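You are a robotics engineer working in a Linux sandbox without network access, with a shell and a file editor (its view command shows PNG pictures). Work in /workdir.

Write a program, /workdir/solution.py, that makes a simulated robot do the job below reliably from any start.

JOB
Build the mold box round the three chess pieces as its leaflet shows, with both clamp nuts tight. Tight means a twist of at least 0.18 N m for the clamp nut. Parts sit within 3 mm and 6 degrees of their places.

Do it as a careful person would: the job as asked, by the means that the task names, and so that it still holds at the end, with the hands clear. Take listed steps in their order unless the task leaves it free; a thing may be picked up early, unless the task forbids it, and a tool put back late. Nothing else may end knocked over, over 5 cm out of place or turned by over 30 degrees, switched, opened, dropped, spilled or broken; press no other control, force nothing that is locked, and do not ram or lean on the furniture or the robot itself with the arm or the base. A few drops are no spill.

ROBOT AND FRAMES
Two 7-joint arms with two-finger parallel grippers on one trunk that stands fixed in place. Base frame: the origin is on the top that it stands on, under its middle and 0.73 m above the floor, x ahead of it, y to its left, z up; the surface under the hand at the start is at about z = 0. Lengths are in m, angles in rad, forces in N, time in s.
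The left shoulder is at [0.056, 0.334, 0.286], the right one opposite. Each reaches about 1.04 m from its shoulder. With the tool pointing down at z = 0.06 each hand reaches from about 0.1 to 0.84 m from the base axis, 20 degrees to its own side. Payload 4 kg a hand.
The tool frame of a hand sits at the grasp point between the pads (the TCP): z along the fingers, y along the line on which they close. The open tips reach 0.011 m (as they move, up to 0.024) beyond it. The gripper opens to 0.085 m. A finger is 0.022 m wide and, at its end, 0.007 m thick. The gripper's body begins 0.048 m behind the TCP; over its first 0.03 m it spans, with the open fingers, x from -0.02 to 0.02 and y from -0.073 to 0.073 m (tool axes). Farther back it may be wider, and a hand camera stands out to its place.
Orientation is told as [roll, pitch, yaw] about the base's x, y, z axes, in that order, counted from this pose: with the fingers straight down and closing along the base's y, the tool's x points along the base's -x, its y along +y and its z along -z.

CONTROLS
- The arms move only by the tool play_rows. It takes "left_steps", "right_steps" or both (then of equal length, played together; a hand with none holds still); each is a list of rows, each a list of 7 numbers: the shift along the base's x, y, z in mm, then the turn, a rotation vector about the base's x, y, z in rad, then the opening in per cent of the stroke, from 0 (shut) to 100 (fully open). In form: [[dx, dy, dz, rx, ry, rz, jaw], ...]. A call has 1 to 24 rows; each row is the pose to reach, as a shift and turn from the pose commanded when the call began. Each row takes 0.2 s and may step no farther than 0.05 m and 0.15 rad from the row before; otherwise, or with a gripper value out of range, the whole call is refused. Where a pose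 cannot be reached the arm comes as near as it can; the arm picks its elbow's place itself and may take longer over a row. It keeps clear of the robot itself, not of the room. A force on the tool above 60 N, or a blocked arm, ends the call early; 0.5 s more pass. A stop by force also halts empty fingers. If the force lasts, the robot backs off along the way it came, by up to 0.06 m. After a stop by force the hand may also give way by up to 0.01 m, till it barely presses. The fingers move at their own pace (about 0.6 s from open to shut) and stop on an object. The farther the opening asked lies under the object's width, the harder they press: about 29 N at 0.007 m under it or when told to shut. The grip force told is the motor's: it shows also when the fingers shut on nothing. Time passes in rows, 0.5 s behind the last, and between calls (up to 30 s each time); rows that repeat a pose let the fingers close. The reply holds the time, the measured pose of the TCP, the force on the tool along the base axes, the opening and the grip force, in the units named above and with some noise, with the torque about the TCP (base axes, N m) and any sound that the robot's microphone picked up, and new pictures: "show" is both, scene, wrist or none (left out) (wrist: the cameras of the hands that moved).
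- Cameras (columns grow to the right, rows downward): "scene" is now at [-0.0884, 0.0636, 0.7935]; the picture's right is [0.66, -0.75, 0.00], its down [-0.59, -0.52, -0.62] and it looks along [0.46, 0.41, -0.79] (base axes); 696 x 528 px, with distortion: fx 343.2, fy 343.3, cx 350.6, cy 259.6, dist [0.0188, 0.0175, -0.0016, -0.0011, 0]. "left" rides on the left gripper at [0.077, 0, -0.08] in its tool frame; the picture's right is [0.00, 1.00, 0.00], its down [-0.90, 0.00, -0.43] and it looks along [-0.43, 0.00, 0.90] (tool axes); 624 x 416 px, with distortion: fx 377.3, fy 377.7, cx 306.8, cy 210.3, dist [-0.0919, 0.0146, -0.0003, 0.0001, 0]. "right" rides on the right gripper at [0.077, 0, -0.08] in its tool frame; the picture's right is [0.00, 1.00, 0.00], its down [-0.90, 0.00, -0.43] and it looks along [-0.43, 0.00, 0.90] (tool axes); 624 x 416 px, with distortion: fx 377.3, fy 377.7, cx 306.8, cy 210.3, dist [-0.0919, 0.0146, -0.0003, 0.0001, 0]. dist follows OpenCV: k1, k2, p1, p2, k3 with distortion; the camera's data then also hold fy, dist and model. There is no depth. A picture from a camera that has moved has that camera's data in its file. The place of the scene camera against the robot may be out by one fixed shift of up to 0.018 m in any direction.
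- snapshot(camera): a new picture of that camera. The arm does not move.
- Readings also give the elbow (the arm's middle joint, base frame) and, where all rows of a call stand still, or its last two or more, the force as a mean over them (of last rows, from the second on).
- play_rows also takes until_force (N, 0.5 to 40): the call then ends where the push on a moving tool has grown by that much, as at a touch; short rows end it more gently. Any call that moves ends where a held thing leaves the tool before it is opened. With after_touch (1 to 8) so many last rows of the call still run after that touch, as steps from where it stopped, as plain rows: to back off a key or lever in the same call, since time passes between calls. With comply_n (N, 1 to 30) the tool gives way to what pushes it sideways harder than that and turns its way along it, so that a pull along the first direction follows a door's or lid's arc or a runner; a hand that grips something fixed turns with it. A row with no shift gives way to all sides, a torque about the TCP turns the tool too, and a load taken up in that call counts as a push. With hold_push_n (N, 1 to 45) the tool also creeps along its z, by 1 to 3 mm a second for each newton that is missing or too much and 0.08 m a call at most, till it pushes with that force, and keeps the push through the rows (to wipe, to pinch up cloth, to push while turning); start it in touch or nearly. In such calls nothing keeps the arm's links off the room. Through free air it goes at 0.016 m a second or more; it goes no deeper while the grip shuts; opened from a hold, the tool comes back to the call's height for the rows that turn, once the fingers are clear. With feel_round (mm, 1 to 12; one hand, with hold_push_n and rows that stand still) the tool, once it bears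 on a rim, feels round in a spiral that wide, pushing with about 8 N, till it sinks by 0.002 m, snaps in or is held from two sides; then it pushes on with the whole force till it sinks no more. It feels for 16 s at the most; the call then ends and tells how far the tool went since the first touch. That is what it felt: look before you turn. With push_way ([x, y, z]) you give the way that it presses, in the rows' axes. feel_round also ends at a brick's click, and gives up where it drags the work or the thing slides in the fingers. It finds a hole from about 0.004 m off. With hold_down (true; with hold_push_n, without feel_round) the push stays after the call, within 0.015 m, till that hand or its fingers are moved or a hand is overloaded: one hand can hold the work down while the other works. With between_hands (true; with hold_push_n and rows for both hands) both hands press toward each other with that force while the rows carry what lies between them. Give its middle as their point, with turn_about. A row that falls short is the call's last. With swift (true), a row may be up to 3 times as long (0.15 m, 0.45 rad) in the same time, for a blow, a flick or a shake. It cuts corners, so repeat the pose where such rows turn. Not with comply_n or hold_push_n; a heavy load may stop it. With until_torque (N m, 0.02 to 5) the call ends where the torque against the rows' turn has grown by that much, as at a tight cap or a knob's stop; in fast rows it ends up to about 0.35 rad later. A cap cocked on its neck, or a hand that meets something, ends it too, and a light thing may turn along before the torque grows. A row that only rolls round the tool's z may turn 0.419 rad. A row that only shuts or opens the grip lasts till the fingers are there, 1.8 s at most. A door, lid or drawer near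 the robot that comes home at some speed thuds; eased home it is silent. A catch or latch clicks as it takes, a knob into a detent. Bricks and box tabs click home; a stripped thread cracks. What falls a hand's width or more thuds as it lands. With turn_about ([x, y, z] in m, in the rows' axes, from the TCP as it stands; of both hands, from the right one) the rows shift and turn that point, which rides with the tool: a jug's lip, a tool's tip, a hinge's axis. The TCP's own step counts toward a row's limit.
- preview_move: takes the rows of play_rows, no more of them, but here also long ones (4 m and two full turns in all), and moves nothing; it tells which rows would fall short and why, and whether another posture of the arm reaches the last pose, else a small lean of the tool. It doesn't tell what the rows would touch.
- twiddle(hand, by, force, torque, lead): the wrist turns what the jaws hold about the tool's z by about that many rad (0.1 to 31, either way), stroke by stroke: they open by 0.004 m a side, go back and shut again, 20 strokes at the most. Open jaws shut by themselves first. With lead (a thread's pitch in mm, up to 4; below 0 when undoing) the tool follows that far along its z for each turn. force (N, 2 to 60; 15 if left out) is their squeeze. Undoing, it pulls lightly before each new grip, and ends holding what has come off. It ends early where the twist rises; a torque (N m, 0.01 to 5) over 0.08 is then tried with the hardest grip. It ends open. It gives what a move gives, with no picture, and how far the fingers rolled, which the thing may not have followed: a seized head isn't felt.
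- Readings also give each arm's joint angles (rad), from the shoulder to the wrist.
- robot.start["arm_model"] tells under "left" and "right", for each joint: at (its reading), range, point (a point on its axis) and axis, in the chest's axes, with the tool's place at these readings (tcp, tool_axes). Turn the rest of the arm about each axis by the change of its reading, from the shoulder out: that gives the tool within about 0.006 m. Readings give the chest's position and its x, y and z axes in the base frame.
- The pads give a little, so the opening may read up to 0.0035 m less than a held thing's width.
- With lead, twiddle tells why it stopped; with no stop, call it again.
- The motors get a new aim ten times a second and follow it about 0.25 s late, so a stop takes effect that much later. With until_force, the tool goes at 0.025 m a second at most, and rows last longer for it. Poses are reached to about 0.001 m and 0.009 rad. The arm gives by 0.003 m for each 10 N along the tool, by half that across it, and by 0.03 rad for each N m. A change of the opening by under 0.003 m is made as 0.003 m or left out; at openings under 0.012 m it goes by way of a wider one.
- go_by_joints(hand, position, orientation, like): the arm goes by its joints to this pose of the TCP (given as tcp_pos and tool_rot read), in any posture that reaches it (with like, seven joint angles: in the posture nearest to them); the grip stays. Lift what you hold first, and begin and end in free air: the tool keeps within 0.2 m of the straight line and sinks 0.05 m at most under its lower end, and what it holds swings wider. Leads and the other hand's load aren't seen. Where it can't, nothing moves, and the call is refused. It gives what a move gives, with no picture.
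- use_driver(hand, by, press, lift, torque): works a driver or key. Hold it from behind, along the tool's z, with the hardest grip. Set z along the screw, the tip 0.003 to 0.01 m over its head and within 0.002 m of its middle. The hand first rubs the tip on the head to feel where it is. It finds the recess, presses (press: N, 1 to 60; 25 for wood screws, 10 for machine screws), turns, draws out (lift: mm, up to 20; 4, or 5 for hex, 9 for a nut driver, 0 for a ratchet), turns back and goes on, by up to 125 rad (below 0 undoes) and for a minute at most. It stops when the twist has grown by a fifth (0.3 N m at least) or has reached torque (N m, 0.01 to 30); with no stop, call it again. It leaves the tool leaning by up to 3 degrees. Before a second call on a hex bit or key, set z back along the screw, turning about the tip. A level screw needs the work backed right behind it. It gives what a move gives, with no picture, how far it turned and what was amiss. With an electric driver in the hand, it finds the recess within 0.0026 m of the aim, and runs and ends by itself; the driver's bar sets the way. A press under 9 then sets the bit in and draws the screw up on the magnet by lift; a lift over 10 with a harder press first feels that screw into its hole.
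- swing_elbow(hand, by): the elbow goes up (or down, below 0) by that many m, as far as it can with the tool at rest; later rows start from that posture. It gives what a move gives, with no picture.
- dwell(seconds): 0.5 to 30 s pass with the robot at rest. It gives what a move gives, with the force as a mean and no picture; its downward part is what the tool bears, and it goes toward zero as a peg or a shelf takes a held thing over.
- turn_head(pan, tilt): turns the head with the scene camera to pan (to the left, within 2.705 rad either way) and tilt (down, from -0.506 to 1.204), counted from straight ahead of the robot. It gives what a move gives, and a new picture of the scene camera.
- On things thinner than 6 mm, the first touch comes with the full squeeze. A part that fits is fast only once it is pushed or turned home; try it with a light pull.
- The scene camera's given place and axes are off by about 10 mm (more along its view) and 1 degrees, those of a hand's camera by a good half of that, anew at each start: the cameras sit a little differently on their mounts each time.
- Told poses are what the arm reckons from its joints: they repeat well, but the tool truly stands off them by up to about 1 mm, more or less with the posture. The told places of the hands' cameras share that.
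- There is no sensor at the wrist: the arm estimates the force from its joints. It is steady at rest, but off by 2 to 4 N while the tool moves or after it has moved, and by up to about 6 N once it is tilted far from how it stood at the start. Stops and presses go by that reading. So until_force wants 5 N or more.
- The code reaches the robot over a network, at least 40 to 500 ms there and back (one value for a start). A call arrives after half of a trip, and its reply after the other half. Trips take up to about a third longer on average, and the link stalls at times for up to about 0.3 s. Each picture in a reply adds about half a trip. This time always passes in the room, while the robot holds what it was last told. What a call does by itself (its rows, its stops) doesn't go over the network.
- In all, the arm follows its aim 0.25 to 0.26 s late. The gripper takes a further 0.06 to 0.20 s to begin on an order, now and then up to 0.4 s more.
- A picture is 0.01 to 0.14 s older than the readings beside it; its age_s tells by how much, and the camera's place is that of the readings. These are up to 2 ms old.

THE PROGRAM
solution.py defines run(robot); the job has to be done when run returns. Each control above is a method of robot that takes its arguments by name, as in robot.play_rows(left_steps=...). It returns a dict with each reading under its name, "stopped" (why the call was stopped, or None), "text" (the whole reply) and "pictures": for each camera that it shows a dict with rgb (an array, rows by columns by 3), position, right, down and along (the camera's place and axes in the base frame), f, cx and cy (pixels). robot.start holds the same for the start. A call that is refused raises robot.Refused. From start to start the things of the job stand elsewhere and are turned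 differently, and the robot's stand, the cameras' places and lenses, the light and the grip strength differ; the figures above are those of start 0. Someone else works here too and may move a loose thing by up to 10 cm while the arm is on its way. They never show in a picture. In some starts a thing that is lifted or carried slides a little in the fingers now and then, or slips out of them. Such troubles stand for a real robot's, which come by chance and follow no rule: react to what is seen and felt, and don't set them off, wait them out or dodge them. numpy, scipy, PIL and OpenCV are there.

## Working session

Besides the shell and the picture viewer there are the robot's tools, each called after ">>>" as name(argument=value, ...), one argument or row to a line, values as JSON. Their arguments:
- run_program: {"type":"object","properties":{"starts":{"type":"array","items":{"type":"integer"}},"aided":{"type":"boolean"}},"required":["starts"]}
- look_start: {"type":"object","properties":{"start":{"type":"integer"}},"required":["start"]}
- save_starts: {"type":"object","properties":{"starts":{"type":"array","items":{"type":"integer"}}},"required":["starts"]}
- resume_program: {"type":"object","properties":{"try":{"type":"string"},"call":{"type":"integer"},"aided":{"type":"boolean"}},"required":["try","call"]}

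Start 0 reads:
t: 0.0
left_tcp_pos: [0.2093, 0.7815, 0.2986]
left_tool_rot: [0.0, 0.0, 0.0]
left_ft_force: [0.0, -0.1, -0.1]
left_moment: [0.01, 0.01, 0.01]
left_gripper_width: 0.0851
left_grip_force: 0.1
left_joint angles: [-0.831, 0.452, 0.674, 1.382, -0.281, 1.403, -1.639]
left_elbow: [0.1821, 0.473, 0.6618]
right_tcp_pos: [0.3761, 0.011, 0.3216]
right_tool_rot: [0.0, 0.0, -0.002]
right_ft_force: [-0.3, -0.3, 0.1]
right_moment: [0.05, -0.03, -0.01]
right_gripper_width: 0.0851
right_grip_force: 0.0
right_joint angles: [0.824, 0.375, 0.005, 1.344, -0.002, 1.424, 2.321]
right_elbow: [0.1689, -0.221, 0.677]
chest position: [0.0001, -0.0001, 0.2857]
chest axes: [[1.0, -0.0004, 0.0], [0.0004, 1.0, 0.0], [0.0, 0.0, 1.0]]
head pan, tilt: [0.726, 0.904]
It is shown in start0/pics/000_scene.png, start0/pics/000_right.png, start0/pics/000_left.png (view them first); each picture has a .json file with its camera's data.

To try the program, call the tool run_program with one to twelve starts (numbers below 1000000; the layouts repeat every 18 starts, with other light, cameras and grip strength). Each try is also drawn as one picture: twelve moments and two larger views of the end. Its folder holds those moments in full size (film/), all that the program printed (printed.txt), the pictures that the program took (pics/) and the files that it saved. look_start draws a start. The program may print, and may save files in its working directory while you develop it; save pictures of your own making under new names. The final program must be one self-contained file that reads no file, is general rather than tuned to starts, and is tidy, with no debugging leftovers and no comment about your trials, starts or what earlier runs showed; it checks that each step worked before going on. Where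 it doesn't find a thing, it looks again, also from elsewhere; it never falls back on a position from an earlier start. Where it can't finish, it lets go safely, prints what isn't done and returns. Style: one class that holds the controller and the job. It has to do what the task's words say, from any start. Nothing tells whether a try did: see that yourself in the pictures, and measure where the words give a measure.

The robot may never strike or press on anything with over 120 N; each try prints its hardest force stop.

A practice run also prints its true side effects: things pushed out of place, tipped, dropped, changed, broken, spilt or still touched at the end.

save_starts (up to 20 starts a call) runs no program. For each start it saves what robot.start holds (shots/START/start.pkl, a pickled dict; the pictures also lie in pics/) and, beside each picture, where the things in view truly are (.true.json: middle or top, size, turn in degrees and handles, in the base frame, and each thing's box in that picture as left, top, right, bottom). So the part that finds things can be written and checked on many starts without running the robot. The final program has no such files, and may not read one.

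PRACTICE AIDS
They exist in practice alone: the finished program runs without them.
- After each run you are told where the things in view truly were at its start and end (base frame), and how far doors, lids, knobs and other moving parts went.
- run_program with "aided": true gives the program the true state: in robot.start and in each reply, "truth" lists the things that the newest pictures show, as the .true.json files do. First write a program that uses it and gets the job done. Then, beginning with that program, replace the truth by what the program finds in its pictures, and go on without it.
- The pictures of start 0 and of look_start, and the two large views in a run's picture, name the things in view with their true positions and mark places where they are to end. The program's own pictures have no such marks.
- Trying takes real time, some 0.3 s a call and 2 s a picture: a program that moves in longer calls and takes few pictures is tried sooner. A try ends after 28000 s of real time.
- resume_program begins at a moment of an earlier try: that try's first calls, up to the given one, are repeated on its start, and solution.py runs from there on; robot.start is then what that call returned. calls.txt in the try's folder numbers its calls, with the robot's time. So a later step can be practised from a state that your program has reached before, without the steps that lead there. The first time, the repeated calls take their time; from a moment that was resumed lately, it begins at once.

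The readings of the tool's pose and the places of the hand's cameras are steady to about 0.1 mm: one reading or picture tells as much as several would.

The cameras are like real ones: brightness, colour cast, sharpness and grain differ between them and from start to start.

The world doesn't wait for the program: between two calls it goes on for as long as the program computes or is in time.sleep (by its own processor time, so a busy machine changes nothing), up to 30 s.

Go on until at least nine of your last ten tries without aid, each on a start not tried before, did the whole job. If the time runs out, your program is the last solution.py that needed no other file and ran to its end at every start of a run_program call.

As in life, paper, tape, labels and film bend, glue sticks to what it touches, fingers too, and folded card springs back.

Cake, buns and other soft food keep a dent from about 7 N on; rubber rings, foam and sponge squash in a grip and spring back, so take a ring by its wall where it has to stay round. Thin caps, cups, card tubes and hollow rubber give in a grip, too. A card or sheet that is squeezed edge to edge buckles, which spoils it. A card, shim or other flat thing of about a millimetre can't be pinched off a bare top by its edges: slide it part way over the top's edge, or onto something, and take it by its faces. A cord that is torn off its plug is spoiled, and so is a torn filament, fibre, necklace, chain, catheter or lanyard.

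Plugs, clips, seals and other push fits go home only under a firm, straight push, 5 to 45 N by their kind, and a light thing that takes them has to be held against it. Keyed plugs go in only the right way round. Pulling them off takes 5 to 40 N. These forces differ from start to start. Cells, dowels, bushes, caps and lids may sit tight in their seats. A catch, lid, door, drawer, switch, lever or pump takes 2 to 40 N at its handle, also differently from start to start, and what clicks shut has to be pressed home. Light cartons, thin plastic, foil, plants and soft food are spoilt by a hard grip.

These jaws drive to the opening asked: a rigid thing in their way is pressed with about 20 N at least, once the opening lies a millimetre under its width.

```bash
cd /workdir; ls -laR . | head -50; cat start0/pics/*.json; nproc; free -g; python3 -c "import cv2, numpy, scipy; print(cv2.__version__, numpy.__version__, scipy.__version__)"; pip list 2>/dev/null
```

```text
.:
total 16
drwxr-xr-x  4 agent agent 4096 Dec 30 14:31 .
drwxr-xr-x 22 root  root  4096 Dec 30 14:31 ..
drwxr-xr-x  2 agent agent 4096 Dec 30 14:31 pics
drwxr-xr-x  3 agent agent 4096 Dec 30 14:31 start0

./pics:
total 8
drwxr-xr-x 2 agent agent 4096 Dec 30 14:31 .
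drwxr-xr-x 4 agent agent 4096 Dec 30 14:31 ..

./start0:
total 12
drwxr-xr-x 3 agent agent 4096 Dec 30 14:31 .
drwxr-xr-x 4 agent agent 4096 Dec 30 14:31 ..
drwxr-xr-x 2 agent agent 4096 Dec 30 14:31 pics

./start0/pics:
total 1176
drwxr-xr-x 2 agent agent   4096 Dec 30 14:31 .
drwxr-xr-x 3 agent agent   4096 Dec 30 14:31 ..
-rw-r--r-- 1 agent agent    275 Jan  1  1970 000_left.json
-rw-r--r-- 1 agent agent 306812 Jan  1  1970 000_left.png
-rw-r--r-- 1 agent agent    274 Jan  1  1970 000_right.json
-rw-r--r-- 1 agent agent 313409 Jan  1  1970 000_right.png
-rw-r--r-- 1 agent agent    278 Jan  1  1970 000_scene.json
-rw-r--r-- 1 agent agent 560948 Jan  1  1970 000_scene.png
{"position": [0.1324, 0.7812, 0.3784], "right": [0.0007, 1.0, 0.0001], "down": [0.9027, -0.0006, 0.4302], "along": [0.4302, -0.0003, -0.9027], "f": 377.3, "cx": 306.8, "cy": 210.3, "fy": 377.7, "dist": [-0.0919, 0.0146, -0.0003, 0.0001, 0], "model": "radial", "age_s": 0.085}{"position": [0.2984, 0.0104, 0.4025], "right": [0.0011, 1.0, -0.0002], "down": [0.903, -0.0008, 0.4296], "along": [0.4296, -0.0007, -0.903], "f": 377.3, "cx": 306.8, "cy": 210.3, "fy": 377.7, "dist": [-0.0919, 0.0146, -0.0003, 0.0001, 0], "model": "radial", "age_s": 0.084}{"position": [-0.0884, 0.0636, 0.7935], "right": [0.6634, -0.7482, 0.0], "down": [-0.5883, -0.5216, -0.6179], "along": [0.4623, 0.4099, -0.7863], "f": 343.2, "cx": 350.6, "cy": 259.6, "fy": 343.3, "dist": [0.0188, 0.0175, -0.0016, -0.0011, 0], "model": "radial", "age_s": 0.076}2
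               total        used        free      shared  buff/cache   available
Mem:               3           0           3           0           0           3
Swap:              0           0           0
4.12.0 2.3.5 1.16.1
```

View /workdir/start0/pics/000_scene.png

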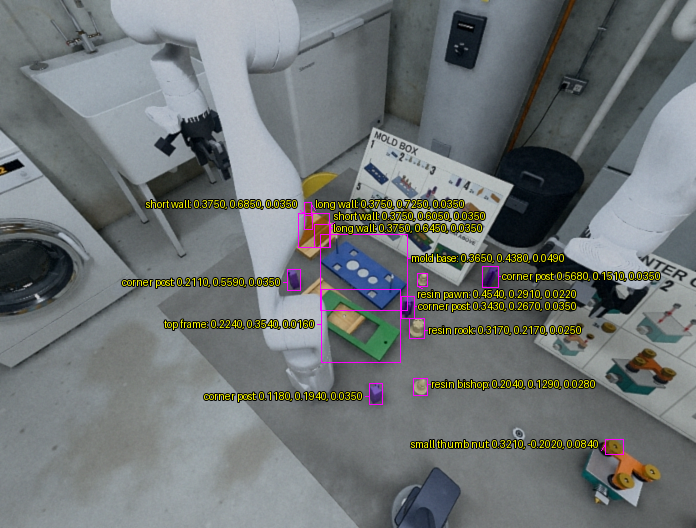

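View /workdir/start0/pics/000_right.png

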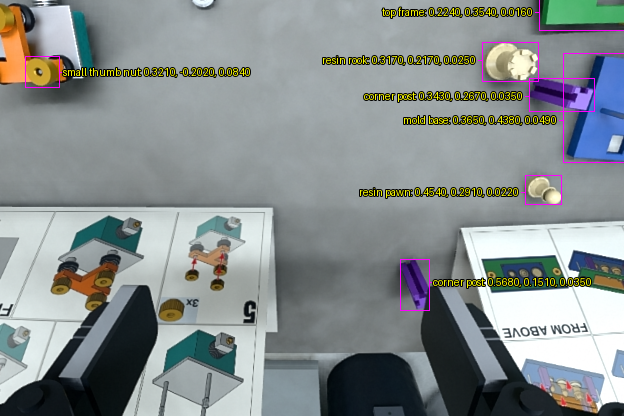

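View /workdir/start0/pics/000_left.png

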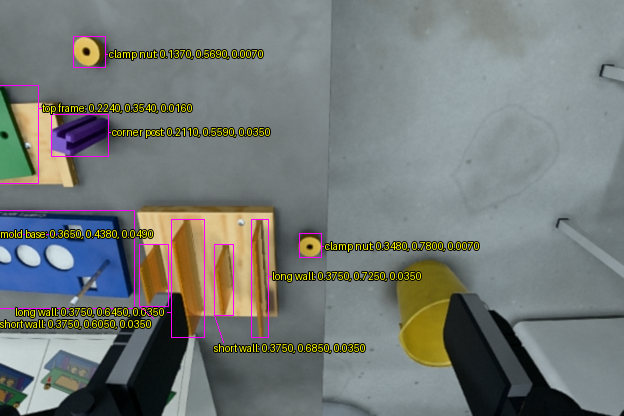

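>>> save_starts(
  starts=[0,1,2,3,4,5,6,7,8,9,10,11,12,13,14,15,16,17],
)

```text
shots/0: start.pkl, pics/000_scene.true.json, pics/000_right.true.json, pics/000_left.true.json
shots/1: start.pkl, pics/000_scene.true.json, pics/000_right.true.json, pics/000_left.true.json
shots/2: start.pkl, pics/000_scene.true.json, pics/000_right.true.json, pics/000_left.true.json
shots/3: start.pkl, pics/000_scene.true.json, pics/000_right.true.json, pics/000_left.true.json
shots/4: start.pkl, pics/000_scene.true.json, pics/000_right.true.json, pics/000_left.true.json
shots/5: start.pkl, pics/000_scene.true.json, pics/000_right.true.json, pics/000_left.true.json
shots/6: start.pkl, pics/000_scene.true.json, pics/000_right.true.json, pics/000_left.true.json
shots/7: start.pkl, pics/000_scene.true.json, pics/000_right.true.json, pics/000_left.true.json
shots/8: start.pkl, pics/000_scene.true.json, pics/000_right.true.json, pics/000_left.true.json
shots/9: start.pkl, pics/000_scene.true.json, pics/000_right.true.json, pics/000_left.true.json
shots/10: start.pkl, pics/000_scene.true.json, pics/000_right.true.json, pics/000_left.true.json
shots/11: start.pkl, pics/000_scene.true.json, pics/000_right.true.json, pics/000_left.true.json
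shots/12: start.pkl, pics/000_scene.true.json, pics/000_right.true.json, pics/000_left.true.json
shots/13: start.pkl, pics/000_scene.true.json, pics/000_right.true.json, pics/000_left.true.json
shots/14: start.pkl, pics/000_scene.true.json, pics/000_right.true.json, pics/000_left.true.json
shots/15: start.pkl, pics/000_scene.true.json, pics/000_right.true.json, pics/000_left.true.json
shots/16: start.pkl, pics/000_scene.true.json, pics/000_right.true.json, pics/000_left.true.json
shots/17: start.pkl, pics/000_scene.true.json, pics/000_right.true.json, pics/000_left.true.json
```

>>> look_start(
  start=1,
)

```text
t: 0.0
left_tcp_pos: [0.3558, 0.5154, 0.3429]
left_tool_rot: [0.0, 0.002, 0.0]
left_ft_force: [0.0, -0.1, 0.0]
left_moment: [0.01, 0.01, -0.01]
left_gripper_width: 0.0852
left_grip_force: 0.0
left_joint angles: [-0.183, 0.089, 0.424, 1.655, -0.037, 1.407, -2.531]
left_elbow: [0.0991, 0.3428, 0.705]
right_tcp_pos: [0.3745, 0.0347, 0.3077]
right_tool_rot: [0.002, -0.002, -0.002]
right_ft_force: [0.2, 0.1, 0.0]
right_moment: [-0.02, 0.05, 0.0]
right_gripper_width: 0.0852
right_grip_force: 0.0
right_joint angles: [0.855, 0.419, -0.002, 1.321, 0.0, 1.4, 2.285]
right_elbow: [0.176, -0.2042, 0.67]
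chest position: [0.0001, -0.0001, 0.2859]
chest axes: [[1.0, -0.0004, 0.0], [0.0004, 1.0, 0.0], [0.0, 0.0, 1.0]]
head pan, tilt: [0.644, 1.08]
pictures: runs/002_start1/pics/000_scene.png, runs/002_start1/pics/000_right.png, runs/002_start1/pics/000_left.png
```

```bash
cd /workdir; ls shots/0 shots/0/pics; cat shots/0/pics/000_scene.true.json | python3 -m json.tool | head -150; python3 -c "
import pickle
d=pickle.load(open('shots/0/start.pkl','rb'))
for k,v in d.items():
    if k=='pictures':
        for c,p in v.items(): print(c,{a:(b if a!='rgb' else b.shape) for a,b in p.items()})
    else: print(k,repr(v))
"
```

```text
shots/0:
pics
start.pkl

shots/0/pics:
000_left.json
000_left.png
000_left.true.json
000_right.json
000_right.png
000_right.true.json
000_scene.json
000_scene.png
000_scene.true.json
{
    "time_s": 0.0,
    "things": [
        {
            "name": "mold base",
            "centre": [
                0.365,
                0.438,
                0.049
            ],
            "size": [
                0.236,
                0.108,
                0.097
            ],
            "yaw": -92.0,
            "tilt": 0,
            "foot_top_z": [
                0.0,
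                0.097
            ],
            "box": [
                320,
                234,
                407,
                310
            ]
        },
        {
            "name": "resin rook",
            "centre": [
                0.317,
                0.217,
                0.025
            ],
            "size": [
                0.036,
                0.036,
                0.049
            ],
            "yaw": -173.0,
            "tilt": 0,
            "foot_top_z": [
                0.0,
                0.049
            ],
            "box": [
                409,
                318,
                424,
                338
            ]
        },
        {
            "name": "resin bishop",
            "centre": [
                0.204,
                0.129,
                0.028
            ],
            "size": [
                0.031,
                0.031,
                0.055
            ],
            "yaw": -50.0,
            "tilt": 0,
            "foot_top_z": [
                0.0,
                0.055
            ],
            "box": [
                413,
                378,
                427,
                395
            ]
        },
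        {
            "name": "resin pawn",
            "centre": [
                0.454,
                0.291,
                0.022
            ],
            "size": [
                0.026,
                0.026,
                0.045
            ],
            "yaw": -94.0,
            "tilt": 0,
            "foot_top_z": [
                0.0,
                0.045
            ],
            "box": [
                417,
                273,
                427,
                286
            ]
        },
        {
            "name": "corner post",
            "centre": [
                0.211,
                0.559,
                0.035
            ],
            "size": [
                0.02,
                0.02,
                0.069
            ],
            "yaw": 72.0,
            "tilt": 0,
            "foot_top_z": [
                0.0,
                0.069
            ],
            "box": [
                287,
                269,
                300,
                290
            ]
        },
        {
            "name": "corner post",
            "centre": [
                0.118,
                0.194,
                0.035
            ],
            "size": [
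                0.02,
                0.02,
                0.069
            ],
            "yaw": -22.0,
            "tilt": 0,
            "foot_top_z": [
                0.0,
                0.069
            ],
            "box": [
                369,
                383,
                382,
stopped None
text 't: 0.0\nleft_tcp_pos: [0.2093, 0.7815, 0.2986]\nleft_tool_rot: [0.0, 0.0, 0.0]\nleft_ft_force: [0.0, -0.1, -0.1]\nleft_moment: [0.01, 0.01, 0.01]\nleft_gripper_width: 0.0851\nleft_grip_force: 0.1\nleft_joint angles: [-0.831, 0.452, 0.674, 1.382, -0.281, 1.403, -1.639]\nleft_elbow: [0.1821, 0.473, 0.6618]\nright_tcp_pos: [0.3761, 0.011, 0.3216]\nright_tool_rot: [0.0, 0.0, -0.002]\nright_ft_force: [-0.3, -0.3, 0.1]\nright_moment: [0.05, -0.03, -0.01]\nright_gripper_width: 0.0851\nright_grip_force: 0.0\nright_joint angles: [0.824, 0.375, 0.005, 1.344, -0.002, 1.424, 2.321]\nright_elbow: [0.1689, -0.221, 0.677]\nchest position: [0.0001, -0.0001, 0.2857]\nchest axes: [[1.0, -0.0004, 0.0], [0.0004, 1.0, 0.0], [0.0, 0.0, 1.0]]\nhead pan, tilt: [0.726, 0.904]'
t 0.0
left_tcp_pos [0.2093, 0.7815, 0.2986]
left_tool_rot [0.0, 0.0, 0.0]
left_ft_force [0.0, -0.1, -0.1]
left_moment [0.01, 0.01, 0.01]
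left_gripper_width 0.0851
left_grip_force 0.1
left_joint angles [-0.831, 0.452, 0.674, 1.382, -0.281, 1.403, -1.639]
left_elbow [0.1821, 0.473, 0.6618]
right_tcp_pos [0.3761, 0.011, 0.3216]
right_tool_rot [0.0, 0.0, -0.002]
right_ft_force [-0.3, -0.3, 0.1]
right_moment [0.05, -0.03, -0.01]
right_gripper_width 0.0851
right_grip_force 0.0
right_joint angles [0.824, 0.375, 0.005, 1.344, -0.002, 1.424, 2.321]
right_elbow [0.1689, -0.221, 0.677]
chest position [0.0001, -0.0001, 0.2857]
chest axes [[1.0, -0.0004, 0.0], [0.0004, 1.0, 0.0], [0.0, 0.0, 1.0]]
head pan, tilt [0.726, 0.904]
scene {'position': array([-0.0884,  0.0636,  0.7935]), 'right': array([ 0.6634, -0.7482,  0.    ]), 'down': array([-0.5883, -0.5216, -0.6179]), 'along': array([ 0.4623,  0.4099, -0.7863]), 'f': 343.2, 'cx': 350.6, 'cy': 259.6, 'fy': 343.3, 'dist': array([ 0.0188,  0.0175, -0.0016, -0.0011,  0.    ]), 'model': 'radial', 'age_s': 0.076, 'rgb': (528, 696, 3)}
right {'position': array([0.2984, 0.0104, 0.4025]), 'right': array([ 1.1e-03,  1.0e+00, -2.0e-04]), 'down': array([ 9.030e-01, -8.000e-04,  4.296e-01]), 'along': array([ 4.296e-01, -7.000e-04, -9.030e-01]), 'f': 377.3, 'cx': 306.8, 'cy': 210.3, 'fy': 377.7, 'dist': array([-0.0919,  0.0146, -0.0003,  0.0001,  0.    ]), 'model': 'radial', 'age_s': 0.084, 'rgb': (416, 624, 3)}
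left {'position': array([0.1324, 0.7812, 0.3784]), 'right': array([7.e-04, 1.e+00, 1.e-04]), 'down': array([ 9.027e-01, -6.000e-04,  4.302e-01]), 'along': array([ 4.302e-01, -3.000e-04, -9.027e-01]), 'f': 377.3, 'cx': 306.8, 'cy': 210.3, 'fy': 377.7, 'dist': array([-0.0919,  0.0146, -0.0003,  0.0001,  0.    ]), 'model': 'radial', 'age_s': 0.085, 'rgb': (416, 624, 3)}
arm_model {'left': {'at': [-0.83147, 0.45256, 0.67387, 1.383, -0.28082, 1.40237, -1.63869], 'range': [[-3.05433, 3.05433], [-2.19911, 2.19911], [-3.05433, 3.05433], [0.03491, 2.53073], [-3.05433, 3.05433], [-2.04204, 2.04204], [-3.05433, 3.05433]], 'point': [[0.06, 0.33, -0.1283], [0.056, 0.3336, 0.0], [0.1133, 0.4059, 0.1892], [0.1814, 0.4732, 0.3767], [0.2015, 0.6775, 0.34], [0.2088, 0.7816, 0.3222], [0.209, 0.7816, 0.1548]], 'axis': [[0.0, 0.0, -1.0], [-0.739, 0.6737, 0.0], [0.2946, 0.3231, 0.8993], [-0.9555, 0.1118, 0.2729], [0.0672, 0.9835, -0.1678], [-0.9977, 0.0681, -0.0004], [0.0003, -0.0002, -1.0]], 'slides': [False, False, False, False, False, False, False], 'tcp': [0.209, 0.7815, 0.0127], 'tool_axes': [[-1.0, 0.0001, -0.0003], [0.0001, 1.0, -0.0002], [0.0003, -0.0002, -1.0]]}, 'right': {'at': [0.82397, 0.37507, 0.00506, 1.34321, -0.00209, 1.42401, 2.32216], 'range': [[-3.05433, 3.05433], [-2.19911, 2.19911], [-3.05433, 3.05433], [0.03491, 2.53073], [-3.05433, 3.05433], [-2.04204, 2.04204], [-3.05433, 3.05433]], 'point': [[0.06, -0.33, -0.1283], [0.0639, -0.3337, 0.0], [0.121, -0.2814, 0.1958], [0.1687, -0.2205, 0.3915], [0.3048, -0.0656, 0.3609], [0.3763, 0.0111, 0.3453], [0.376, 0.0111, 0.1779]], 'axis': [[0.0, 0.0, 1.0], [-0.7338, 0.6793, 0.0], [-0.2488, -0.2688, -0.9305], [-0.7306, 0.6828, -0.0019], [-0.6756, -0.7225, 0.147], [-0.7304, 0.683, 0.0002], [0.0006, 0.0003, 1.0]], 'slides': [False, False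, False, False, False, False, False], 'tcp': [0.376, 0.0111, 0.0358], 'tool_axes': [[-1.0, 0.0006, 0.0006], [0.0006, 1.0, -0.0003], [-0.0006, -0.0003, -1.0]]}}
```

View /workdir/runs/002_start1/pics/000_scene.png

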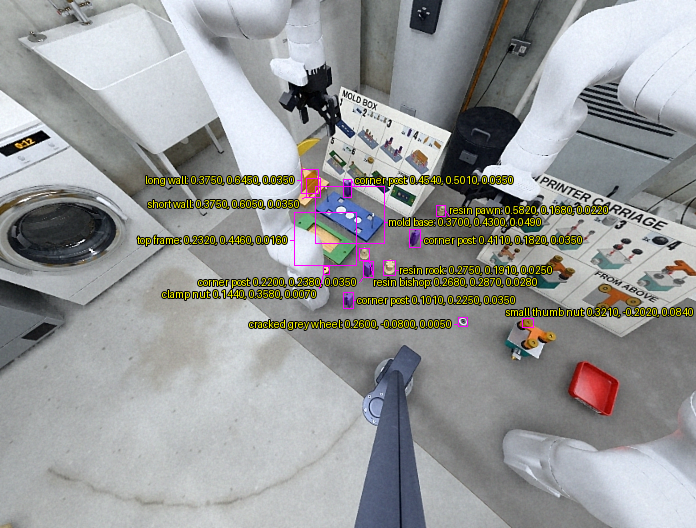

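View /workdir/runs/002_start1/pics/000_left.png

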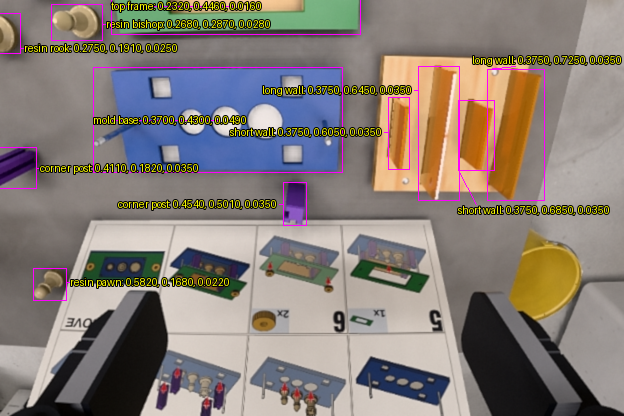

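```bash
cd /workdir; mkdir -p dev; cat > dev/lay.py <<'E'
import json,pickle,glob
for s in range(18):
    d=pickle.load(open(f'shots/{s}/start.pkl','rb'))
    th={}
    for c in ['scene','left','right']:
        j=json.load(open(f'shots/{s}/pics/000_{c}.true.json'))
        for t in j['things']:
            th.setdefault((t['name'],tuple(t['centre'])),[t,''])[1]+=c[0]
    print('---',s,d['left_tcp_pos'],d['right_tcp_pos'],d['chest position'],d['head pan, tilt'],d['pictures']['left']['f'],d['pictures']['left']['rgb'].shape)
    for k in sorted(th):
        t,c=th[k]
        if s<1: print(t)
        else: print('  ',t['name'],t['centre'][:2],t['yaw'],t['tilt'] or '',c, end=';')
    print()
E
python3 dev/lay.py
```

```text
--- 0 [0.2093, 0.7815, 0.2986] [0.3761, 0.011, 0.3216] [0.0001, -0.0001, 0.2857] [0.726, 0.904] 377.3 (416, 624, 3)
{'name': 'clamp nut', 'centre': [0.137, 0.569, 0.007], 'size': [0.026, 0.026, 0.014], 'yaw': 85.0, 'tilt': 0, 'foot_top_z': [0.0, 0.014]}
{'name': 'clamp nut', 'centre': [0.348, 0.78, 0.007], 'size': [0.026, 0.026, 0.014], 'yaw': 126.0, 'tilt': 0, 'foot_top_z': [0.0, 0.014]}
{'name': 'corner post', 'centre': [0.118, 0.194, 0.035], 'size': [0.02, 0.02, 0.069], 'yaw': -22.0, 'tilt': 0, 'foot_top_z': [0.0, 0.069], 'box': [369, 383, 382, 404]}
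{'name': 'corner post', 'centre': [0.211, 0.559, 0.035], 'size': [0.02, 0.02, 0.069], 'yaw': 72.0, 'tilt': 0, 'foot_top_z': [0.0, 0.069], 'box': [287, 269, 300, 290]}
{'name': 'corner post', 'centre': [0.343, 0.267, 0.035], 'size': [0.02, 0.02, 0.069], 'yaw': 174.0, 'tilt': 0, 'foot_top_z': [0.0, 0.069], 'box': [401, 296, 414, 318]}
{'name': 'corner post', 'centre': [0.568, 0.151, 0.035], 'size': [0.02, 0.02, 0.069], 'yaw': -161.0, 'tilt': 0, 'foot_top_z': [0.0, 0.069], 'box': [482, 266, 498, 287]}
{'name': 'long wall', 'centre': [0.375, 0.645, 0.035], 'size': [0.125, 0.005, 0.062], 'yaw': 0.0, 'tilt': 0, 'foot_top_z': [0.004, 0.066], 'box': [298, 213, 329, 247]}
{'name': 'long wall', 'centre': [0.375, 0.725, 0.035], 'size': [0.125, 0.005, 0.062], 'yaw': 0.0, 'tilt': 0, 'foot_top_z': [0.004, 0.066], 'box': [304, 202, 311, 215]}
{'name': 'mold base', 'centre': [0.365, 0.438, 0.049], 'size': [0.236, 0.108, 0.097], 'yaw': -92.0, 'tilt': 0, 'foot_top_z': [0.0, 0.097], 'box': [320, 234, 407, 310]}
{'name': 'resin bishop', 'centre': [0.204, 0.129, 0.028], 'size': [0.031, 0.031, 0.055], 'yaw': -50.0, 'tilt': 0, 'foot_top_z': [0.0, 0.055], 'box': [413, 378, 427, 395]}
{'name': 'resin pawn', 'centre': [0.454, 0.291, 0.022], 'size': [0.026, 0.026, 0.045], 'yaw': -94.0, 'tilt': 0, 'foot_top_z': [0.0, 0.045], 'box': [417, 273, 427, 286]}
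{'name': 'resin rook', 'centre': [0.317, 0.217, 0.025], 'size': [0.036, 0.036, 0.049], 'yaw': -173.0, 'tilt': 0, 'foot_top_z': [0.0, 0.049], 'box': [409, 318, 424, 338]}
{'name': 'short wall', 'centre': [0.375, 0.605, 0.035], 'size': [0.061, 0.005, 0.062], 'yaw': 0.0, 'tilt': 0, 'foot_top_z': [0.004, 0.066], 'box': [314, 224, 330, 247]}
{'name': 'short wall', 'centre': [0.375, 0.685, 0.035], 'size': [0.061, 0.005, 0.062], 'yaw': 0.0, 'tilt': 0, 'foot_top_z': [0.004, 0.066], 'box': [304, 213, 312, 229]}
{'name': 'small thumb nut', 'centre': [0.321, -0.202, 0.084], 'size': [0.022, 0.022, 0.014], 'yaw': -90.0, 'tilt': 0, 'foot_top_z': [0.077, 0.091], 'box': [605, 439, 623, 454]}
{'name': 'top frame', 'centre': [0.224, 0.354, 0.016], 'size': [0.232, 0.096, 0.008], 'yaw': -85.0, 'tilt': 4, 'foot_top_z': [0.003, 0.029], 'box': [321, 289, 400, 362]}

--- 1 [0.3558, 0.5154, 0.3429] [0.3745, 0.0347, 0.3077] [0.0001, -0.0001, 0.2859] [0.644, 1.08] 377.3 (416, 624, 3)
   clamp nut [0.144, 0.358] -180.0  slr;   corner post [0.101, 0.225] 89.0  slr;   corner post [0.22, 0.238] -94.0  slr;   corner post [0.411, 0.182] 76.0  slr;   corner post [0.454, 0.501] -99.0  slr;   cracked grey wheel [0.26, -0.08] -90.0  slr;   long wall [0.375, 0.645] 0.0  slr;   long wall [0.375, 0.725] 0.0  slr;   mold base [0.37, 0.43] -90.0  slr;   resin bishop [0.268, 0.287] 178.0  slr;   resin pawn [0.582, 0.168] 27.0  slr;   resin rook [0.275, 0.191] -145.0  slr;   short wall [0.375, 0.605] 0.0  slr;   short wall [0.375, 0.685] 0.0  slr;   small thumb nut [0.321, -0.202] -90.0  slr;   top frame [0.232, 0.446] -90.0  slr;
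--- 2 [0.4412, 0.4454, 0.3157] [0.3764, 0.0063, 0.3702] [0.0, 0.0001, 0.2857] [0.291, 1.147] 377.3 (416, 624, 3)
   clamp nut [0.212, 0.29] -160.0  slr;   clamp nut [0.361, 0.221] -129.0  slr;   corner post [0.139, 0.163] 119.0  slr;   corner post [0.273, -0.048] 110.0  slr;   corner post [0.414, -0.15] -19.0  slr;   corner post [0.592, -0.175] -37.0  slr;   leaflet [0.577, 0.104] -86.0  slr;   long wall [0.375, 0.345] 0.0  slr;   long wall [0.375, 0.425] 0.0  slr;   mold base [0.386, 0.055] -85.0  slr;   resin bishop [0.081, 0.051] -127.0  slr;   resin pawn [0.208, -0.18] 164.0  slr;   resin rook [0.113, -0.13] -29.0  slr;   short wall [0.375, 0.305] 0.0  slr;   short wall [0.375, 0.385] 0.0  slr;   top frame [0.23, 0.13] -90.0  slr;
--- 3 [0.0679, 0.8053, 0.2972] [0.3761, 0.0149, 0.292] [-0.0, 0.0001, 0.2857] [0.702, 1.068] 377.3 (416, 624, 3)
   clamp nut [0.075, 0.684] -97.0  slr;   clamp nut [0.126, 0.689] -17.0  slr;   corner post [0.149, 0.317] 170.0  slr;   corner post [0.209, 0.21] -155.0  slr;   corner post [0.216, 0.278] -18.0  slr;   corner post [0.379, 0.2] 121.0  slr;   long wall [0.325, 0.695] 0.0  slr;   long wall [0.325, 0.775] 0.0  slr;   mold base [0.32, 0.48] -90.0  slr;   resin bishop [0.304, 0.273] 173.0  slr;   resin pawn [0.413, 0.442] 102.0  slr;   resin rook [0.391, 0.312] -74.0  slr;   short wall [0.325, 0.655] 0.0  slr;   short wall [0.325, 0.735] 0.0  slr;   small thumb nut [0.271, -0.152] -90.0  slr;   top frame [0.18, 0.48] -90.0  slr;
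--- 4 [0.0626, 0.677, 0.3397] [0.3751, 0.0246, 0.3372] [0.0, 0.0, 0.2857] [1.005, 1.025] 377.3 (416, 624, 3)
   clamp nut [0.091, 0.598] 137.0  slr;   clamp nut [0.138, 0.822] -147.0  slr;   corner post [0.129, 0.435] 177.0  slr;   corner post [0.188, 0.348] 1.0  slr;   corner post [0.349, 0.331] 101.0  slr;   corner post [0.357, 0.399] 46.0  slr;   long wall [0.325, 0.795] 0.0  slr;   long wall [0.325, 0.875] 0.0  slr;   mold base [0.322, 0.574] -78.0  slr;   resin bishop [0.42, 0.373] -156.0  slr;   resin pawn [0.413, 0.275] -173.0  slr;   resin rook [0.274, 0.333] -89.0  slr;   short wall [0.325, 0.755] 0.0  slr;   short wall [0.325, 0.835] 0.0  slr;   small thumb nut [0.271, -0.052] -90.0  slr;   top frame [0.18, 0.58] -90.0  slr;
--- 5 [0.4416, 0.1284, 0.3057] [0.4091, -0.2101, 0.3522] [-0.0, 0.0, 0.2858] [0.354, 1.028] 377.3 (416, 624, 3)
   clamp nut [0.185, 0.326] 1.0  slr;   clamp nut [0.213, 0.243] 29.0  slr;   corner post [0.251, -0.147] 60.0  slr;   corner post [0.259, -0.105] 97.0  slr;   corner post [0.279, -0.209] -24.0  slr;   corner post [0.49, -0.201] -134.0  slr;   leaflet [0.582, 0.063] -94.0  slr;   long wall [0.375, 0.245] 0.0  slr;   long wall [0.375, 0.325] 0.0  slr;   mold base [0.373, 0.052] -105.0  slr;   resin bishop [0.359, -0.188] -122.0  slr;   resin pawn [0.232, -0.243] -52.0  slr;   resin rook [0.437, -0.29] 94.0  slr;   short wall [0.375, 0.205] 0.0  slr;   short wall [0.375, 0.285] 0.0  slr;   top frame [0.184, 0.054] -97.0 11 slr;
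--- 6 [0.3817, 0.4975, 0.3391] [0.3762, -0.004, 0.298] [-0.0, -0.0, 0.2858] [0.356, 1.072] 377.3 (416, 624, 3)
   clamp nut [0.124, 0.238] -155.0  slr;   corner post [0.242, -0.129] -116.0  slr;   corner post [0.272, -0.063] 61.0  slr;   corner post [0.33, -0.148] 115.0  slr;   corner post [0.449, 0.264] -106.0  slr;   leaflet [0.592, 0.098] -87.0  slr;   long wall [0.375, 0.345] 0.0  slr;   long wall [0.375, 0.425] 0.0  slr;   mold base [0.357, 0.089] -89.0  slr;   resin bishop [0.356, -0.09] 82.0  slr;   resin pawn [0.214, -0.032] -136.0  slr;   resin rook [0.429, -0.234] 100.0  slr;   short wall [0.375, 0.305] 0.0  slr;   short wall [0.375, 0.385] 0.0  slr;   top frame [0.225, 0.13] -93.0  slr;
--- 7 [0.4063, 0.2146, 0.3158] [0.4175, -0.1931, 0.3525] [-0.0001, -0.0, 0.2859] [0.155, 1.101] 377.3 (416, 624, 3)
   clamp nut [0.106, -0.015] -118.0  slr;   clamp nut [0.235, 0.293] 151.0  slr;   corner post [0.195, -0.235] -8.0  slr;   corner post [0.218, -0.114] 91.0  slr;   corner post [0.282, -0.24] 35.0  slr;   corner post [0.305, -0.14] -131.0  slr;   leaflet [0.593, 0.002] -88.0  slr;   long wall [0.375, 0.245] 0.0  slr;   long wall [0.375, 0.325] 0.0  slr;   mold base [0.378, 0.015] -100.0  slr;   resin bishop [0.418, -0.313] 27.0  slr;   resin pawn [0.356, -0.145] 154.0  slr;   resin rook [0.155, -0.151] 108.0  slr;   short wall [0.375, 0.205] 0.0  slr;   short wall [0.375, 0.285] 0.0  slr;   top frame [0.23, 0.03] -90.0  slr;
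--- 8 [0.4305, 0.1606, 0.3267] [0.4314, -0.1583, 0.2778] [-0.0001, -0.0, 0.2858] [0.106, 1.103] 377.3 (416, 624, 3)
   clamp nut [0.111, 0.079] -131.0  slr;   clamp nut [0.255, 0.287] 94.0  slr;   corner post [0.205, -0.192] 179.0  slr;   corner post [0.298, -0.166] 30.0  slr;   corner post [0.394, -0.224] -18.0  slr;   corner post [0.448, -0.182] -169.0  slr;   leaflet [0.599, 0.051] -88.0  slr;   long wall [0.375, 0.245] 0.0  slr;   long wall [0.375, 0.325] 0.0  slr;   mold base [0.388, 0.059] -70.0  slr;   resin bishop [0.456, -0.114] 176.0  slr;   resin pawn [0.322, -0.232] -4.0  slr;   resin rook [0.256, -0.231] -46.0  slr;   short wall [0.375, 0.205] 0.0  slr;   short wall [0.375, 0.285] 0.0  slr;   top frame [0.225, 0.011] -92.0  slr;
--- 9 [0.4049, 0.2178, 0.3182] [0.4368, -0.1438, 0.3249] [-0.0001, -0.0001, 0.2859] [-0.042, 1.124] 377.3 (416, 624, 3)
   clamp nut [0.236, 0.178] 16.0  slr;   clamp nut [0.326, 0.378] 133.0  slr;   corner post [0.099, -0.005] -63.0  slr;   corner post [0.278, -0.186] -22.0  slr;   corner post [0.454, -0.114] 26.0  slr;   corner post [0.456, 0.0] -162.0  slr;   leaflet [0.596, 0.028] -92.0  slr;   long wall [0.375, 0.245] 0.0  slr;   long wall [0.375, 0.325] 0.0  slr;   mold base [0.358, 0.035] -84.0  slr;   resin bishop [0.393, -0.304] -145.0  slr;   resin pawn [0.144, -0.258] -151.0  slr;   resin rook [0.46, -0.304] 4.0  slr;   short wall [0.375, 0.205] 0.0  slr;   short wall [0.375, 0.285] 0.0  slr;   top frame [0.23, 0.03] -90.0  slr;
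--- 10 [0.4234, 0.1781, 0.2889] [0.4899, -0.2357, 0.2869] [-0.0002, -0.0, 0.286] [-0.103, 1.126] 377.3 (416, 624, 3)
   clamp nut [0.129, 0.112] -2.0  slr;   clamp nut [0.133, 0.196] 38.0  slr;   corner post [0.109, -0.05] -135.0  slr;   corner post [0.113, -0.13] 167.0  slr;   corner post [0.24, -0.288] 50.0  slr;   corner post [0.465, -0.171] 170.0  slr;   leaflet [0.591, -0.038] -89.0  slr;   long wall [0.375, 0.245] 0.0  slr;   long wall [0.375, 0.325] 0.0  slr;   mold base [0.408, 0.05] -92.0  slr;   resin bishop [0.387, -0.153] -168.0  slr;   resin pawn [0.144, -0.204] 149.0  slr;   resin rook [0.309, -0.201] 29.0  slr;   short wall [0.375, 0.205] 0.0  slr;   short wall [0.375, 0.285] 0.0  slr;   top frame [0.259, 0.011] -87.0  slr;
--- 11 [0.4405, 0.1331, 0.3196] [0.4268, -0.1728, 0.3363] [-0.0, -0.0001, 0.2857] [-0.244, 1.201] 377.3 (416, 624, 3)
   clamp nut [0.08, 0.076] 145.0  slr;   clamp nut [0.46, -0.006] -59.0  slr;   corner post [0.063, -0.14] -164.0  slr;   corner post [0.136, -0.15] 46.0  slr;   corner post [0.437, -0.111] -97.0  slr;   corner post [0.446, -0.181] -89.0  slr;   leaflet [0.596, -0.013] -92.0  slr;   long wall [0.375, 0.245] 0.0  slr;   long wall [0.375, 0.325] 0.0  slr;   mold base [0.355, 0.031] -91.0  slr;   resin bishop [0.322, -0.183] 112.0  slr;   resin pawn [0.322, -0.285] -135.0  slr;   resin rook [0.217, -0.143] -64.0  slr;   short wall [0.375, 0.205] 0.0  slr;   short wall [0.375, 0.285] 0.0  slr;   top frame [0.23, 0.03] -90.0  slr;
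--- 12 [0.4869, 0.2416, 0.2748] [0.4913, -0.2321, 0.2967] [0.0001, 0.0, 0.2859] [0.291, 0.976] 377.3 (416, 624, 3)
   clamp nut [0.118, 0.078] 115.0  slr;   clamp nut [0.396, -0.11] 71.0  slr;   corner post [0.145, -0.01] 150.0  slr;   corner post [0.208, -0.185] 40.0  slr;   corner post [0.461, -0.191] -155.0  slr;   corner post [0.534, -0.232] 28.0  slr;   leaflet [0.592, 0.039] -90.0  slr;   long wall [0.375, 0.245] 0.0  slr;   long wall [0.375, 0.325] 0.0  slr;   mold base [0.367, 0.045] -94.0  slr;   resin bishop [0.255, -0.125] -83.0  slr;   resin pawn [0.588, -0.251] 90.0  slr;   resin rook [0.358, -0.168] 84.0  slr;   short wall [0.375, 0.205] 0.0  slr;   short wall [0.375, 0.285] 0.0  slr;   top frame [0.23, 0.03] -90.0  slr;
--- 13 [0.1707, 0.6622, 0.3471] [0.3752, 0.0284, 0.2521] [0.0, -0.0, 0.2858] [0.848, 0.937] 377.3 (416, 624, 3)
   clamp nut [0.174, 0.707] 125.0  slr;   clamp nut [0.183, 0.57] 106.0  slr;   corner post [0.045, 0.243] -178.0  slr;   corner post [0.092, 0.434] -74.0  slr;   corner post [0.127, 0.131] -110.0  slr;   corner post [0.342, 0.16] -158.0  slr;   cracked grey wheel [0.21, -0.13] -90.0  slr;   long wall [0.325, 0.595] 0.0  slr;   long wall [0.325, 0.675] 0.0  slr;   mold base [0.317, 0.357] -83.0  slr;   resin bishop [0.216, 0.122] -22.0  slr;   resin pawn [0.227, 0.062] -154.0  slr;   resin rook [0.279, 0.147] 0.0  slr;   short wall [0.325, 0.555] 0.0  slr;   short wall [0.325, 0.635] 0.0  slr;   top frame [0.18, 0.38] -90.0  slr;
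--- 14 [0.4174, 0.1934, 0.3593] [0.4301, -0.1634, 0.3345] [0.0, 0.0, 0.2857] [0.087, 1.121] 377.3 (416, 624, 3)
   clamp nut [0.118, 0.025] -74.0  slr;   clamp nut [0.223, 0.2] 115.0  slr;   corner post [0.179, -0.19] 68.0  slr;   corner post [0.229, -0.126] -102.0  slr;   corner post [0.24, -0.263] 64.0  slr;   corner post [0.392, -0.316] 118.0  slr;   leaflet [0.599, 0.042] -92.0  slr;   long wall [0.375, 0.245] 0.0  slr;   long wall [0.375, 0.325] 0.0  slr;   mold base [0.392, 0.016] -89.0  slr;   resin bishop [0.305, -0.231] -61.0  slr;   resin pawn [0.389, -0.14] 29.0  slr;   resin rook [0.118, -0.1] -96.0  slr;   short wall [0.375, 0.205] 0.0  slr;   short wall [0.375, 0.285] 0.0  slr;   top frame [0.23, 0.03] -90.0  slr;
--- 15 [0.4422, 0.1265, 0.2808] [0.4089, -0.2105, 0.3475] [0.0001, -0.0001, 0.2858] [-0.089, 1.023] 377.3 (416, 624, 3)
   clamp nut [0.487, -0.16] -112.0  slr;   clamp nut [0.632, 0.201] -87.0  slr;   corner post [0.137, -0.025] 81.0  slr;   corner post [0.214, 0.071] 89.0  slr;   corner post [0.218, -0.135] 86.0  slr;   corner post [0.531, 0.175] -96.0  slr;   leaflet [0.424, -0.295] 179.0  slr;   long wall [0.645, -0.075] -90.0  slr;   long wall [0.725, -0.075] -90.0  slr;   mold base [0.43, -0.07] -180.0  slr;   resin bishop [0.155, -0.286] -101.0  slr;   resin pawn [0.234, 0.012] -138.0  slr;   resin rook [0.296, 0.16] -38.0  slr;   short wall [0.605, -0.075] -90.0  slr;   short wall [0.685, -0.075] -90.0  slr;   top frame [0.447, 0.07] -179.0  slr;
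--- 16 [0.17, 0.6629, 0.3773] [0.3729, 0.0508, 0.2732] [-0.0, 0.0002, 0.2857] [0.62, 1.054] 377.3 (416, 624, 3)
   clamp nut [0.174, 0.719] 12.0  slr;   clamp nut [0.501, 0.757] -139.0  slr;   corner post [0.165, 0.316] -5.0  slr;   corner post [0.192, 0.194] 87.0  slr;   corner post [0.451, 0.352] 77.0  slr;   corner post [0.47, 0.2] -69.0  slr;   long wall [0.375, 0.695] 0.0  slr;   long wall [0.375, 0.775] 0.0  slr;   mold base [0.361, 0.462] -88.0  slr;   resin bishop [0.545, 0.209] -83.0  slr;   resin pawn [0.453, 0.414] -161.0  slr;   resin rook [0.314, 0.272] 145.0  slr;   short wall [0.375, 0.655] 0.0  slr;   short wall [0.375, 0.735] 0.0  slr;   small thumb nut [0.321, -0.152] -90.0  slr;   top frame [0.23, 0.48] -90.0  slr;
--- 17 [0.435, 0.452, 0.3237] [0.4525, -0.0806, 0.3613] [0.0, 0.0, 0.2857] [0.162, 1.084] 377.3 (416, 624, 3)
   clamp nut [0.078, 0.121] -84.0  slr;   clamp nut [0.202, 0.437] -3.0  slr;   corner post [0.107, -0.025] 144.0  slr;   corner post [0.316, -0.116] 77.0  slr;   corner post [0.448, -0.145] -175.0  slr;   corner post [0.596, -0.205] 50.0  slr;   leaflet [0.596, 0.192] -92.0  slr;   long wall [0.375, 0.345] 0.0  slr;   long wall [0.375, 0.425] 0.0  slr;   mold base [0.387, 0.096] -85.0  slr;   resin bishop [0.386, -0.108] -60.0  slr;   resin pawn [0.238, -0.059] 149.0  slr;   resin rook [0.636, -0.073] -149.0  slr;   short wall [0.375, 0.305] 0.0  slr;   short wall [0.375, 0.385] 0.0  slr;   top frame [0.24, 0.11] -90.0  slr;
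```

```bash
cd /workdir; cat > dev/sheet.py <<'E'
import cv2,numpy as np,sys
def sheet(files,out,cols=3,scale=1.0,labels=None):
    ims=[cv2.imread(f) if isinstance(f,str) else f for f in files]
    h=max(i.shape[0] for i in ims);w=max(i.shape[1] for i in ims)
    rows=(len(ims)+cols-1)//cols
    S=np.zeros((rows*h,cols*w,3),np.uint8)
    for k,i in enumerate(ims):
        i=i.copy()
        lab=labels[k] if labels else (files[k][-28:] if isinstance(files[k],str) else str(k))
        cv2.putText(i,lab,(3,14),0,0.5,(0,0,0),3);cv2.putText(i,lab,(3,14),0,0.5,(0,255,255),1)
        S[k//cols*h:k//cols*h+i.shape[0],k%cols*w:k%cols*w+i.shape[1]]=i
    if scale!=1:S=cv2.resize(S,None,fx=scale,fy=scale,interpolation=cv2.INTER_AREA if scale<1 else cv2.INTER_CUBIC)
    cv2.imwrite(out,S)
if __name__=='__main__':
    sheet(sys.argv[4:],sys.argv[1],int(sys.argv[2]),float(sys.argv[3]))
E
mkdir -p v; python3 dev/sheet.py v/a.png 3 1 shots/{2,3,4,5,6,7}/pics/000_scene.png;python3 dev/sheet.py v/b.png 3 1 shots/{8,9,11,13,15,17}/pics/000_scene.png; python3 dev/sheet.py v/c.png 3 1 shots/{2,5,7,8,9,10,12,15,17}/pics/000_left.png
```

```text
(no output)
```

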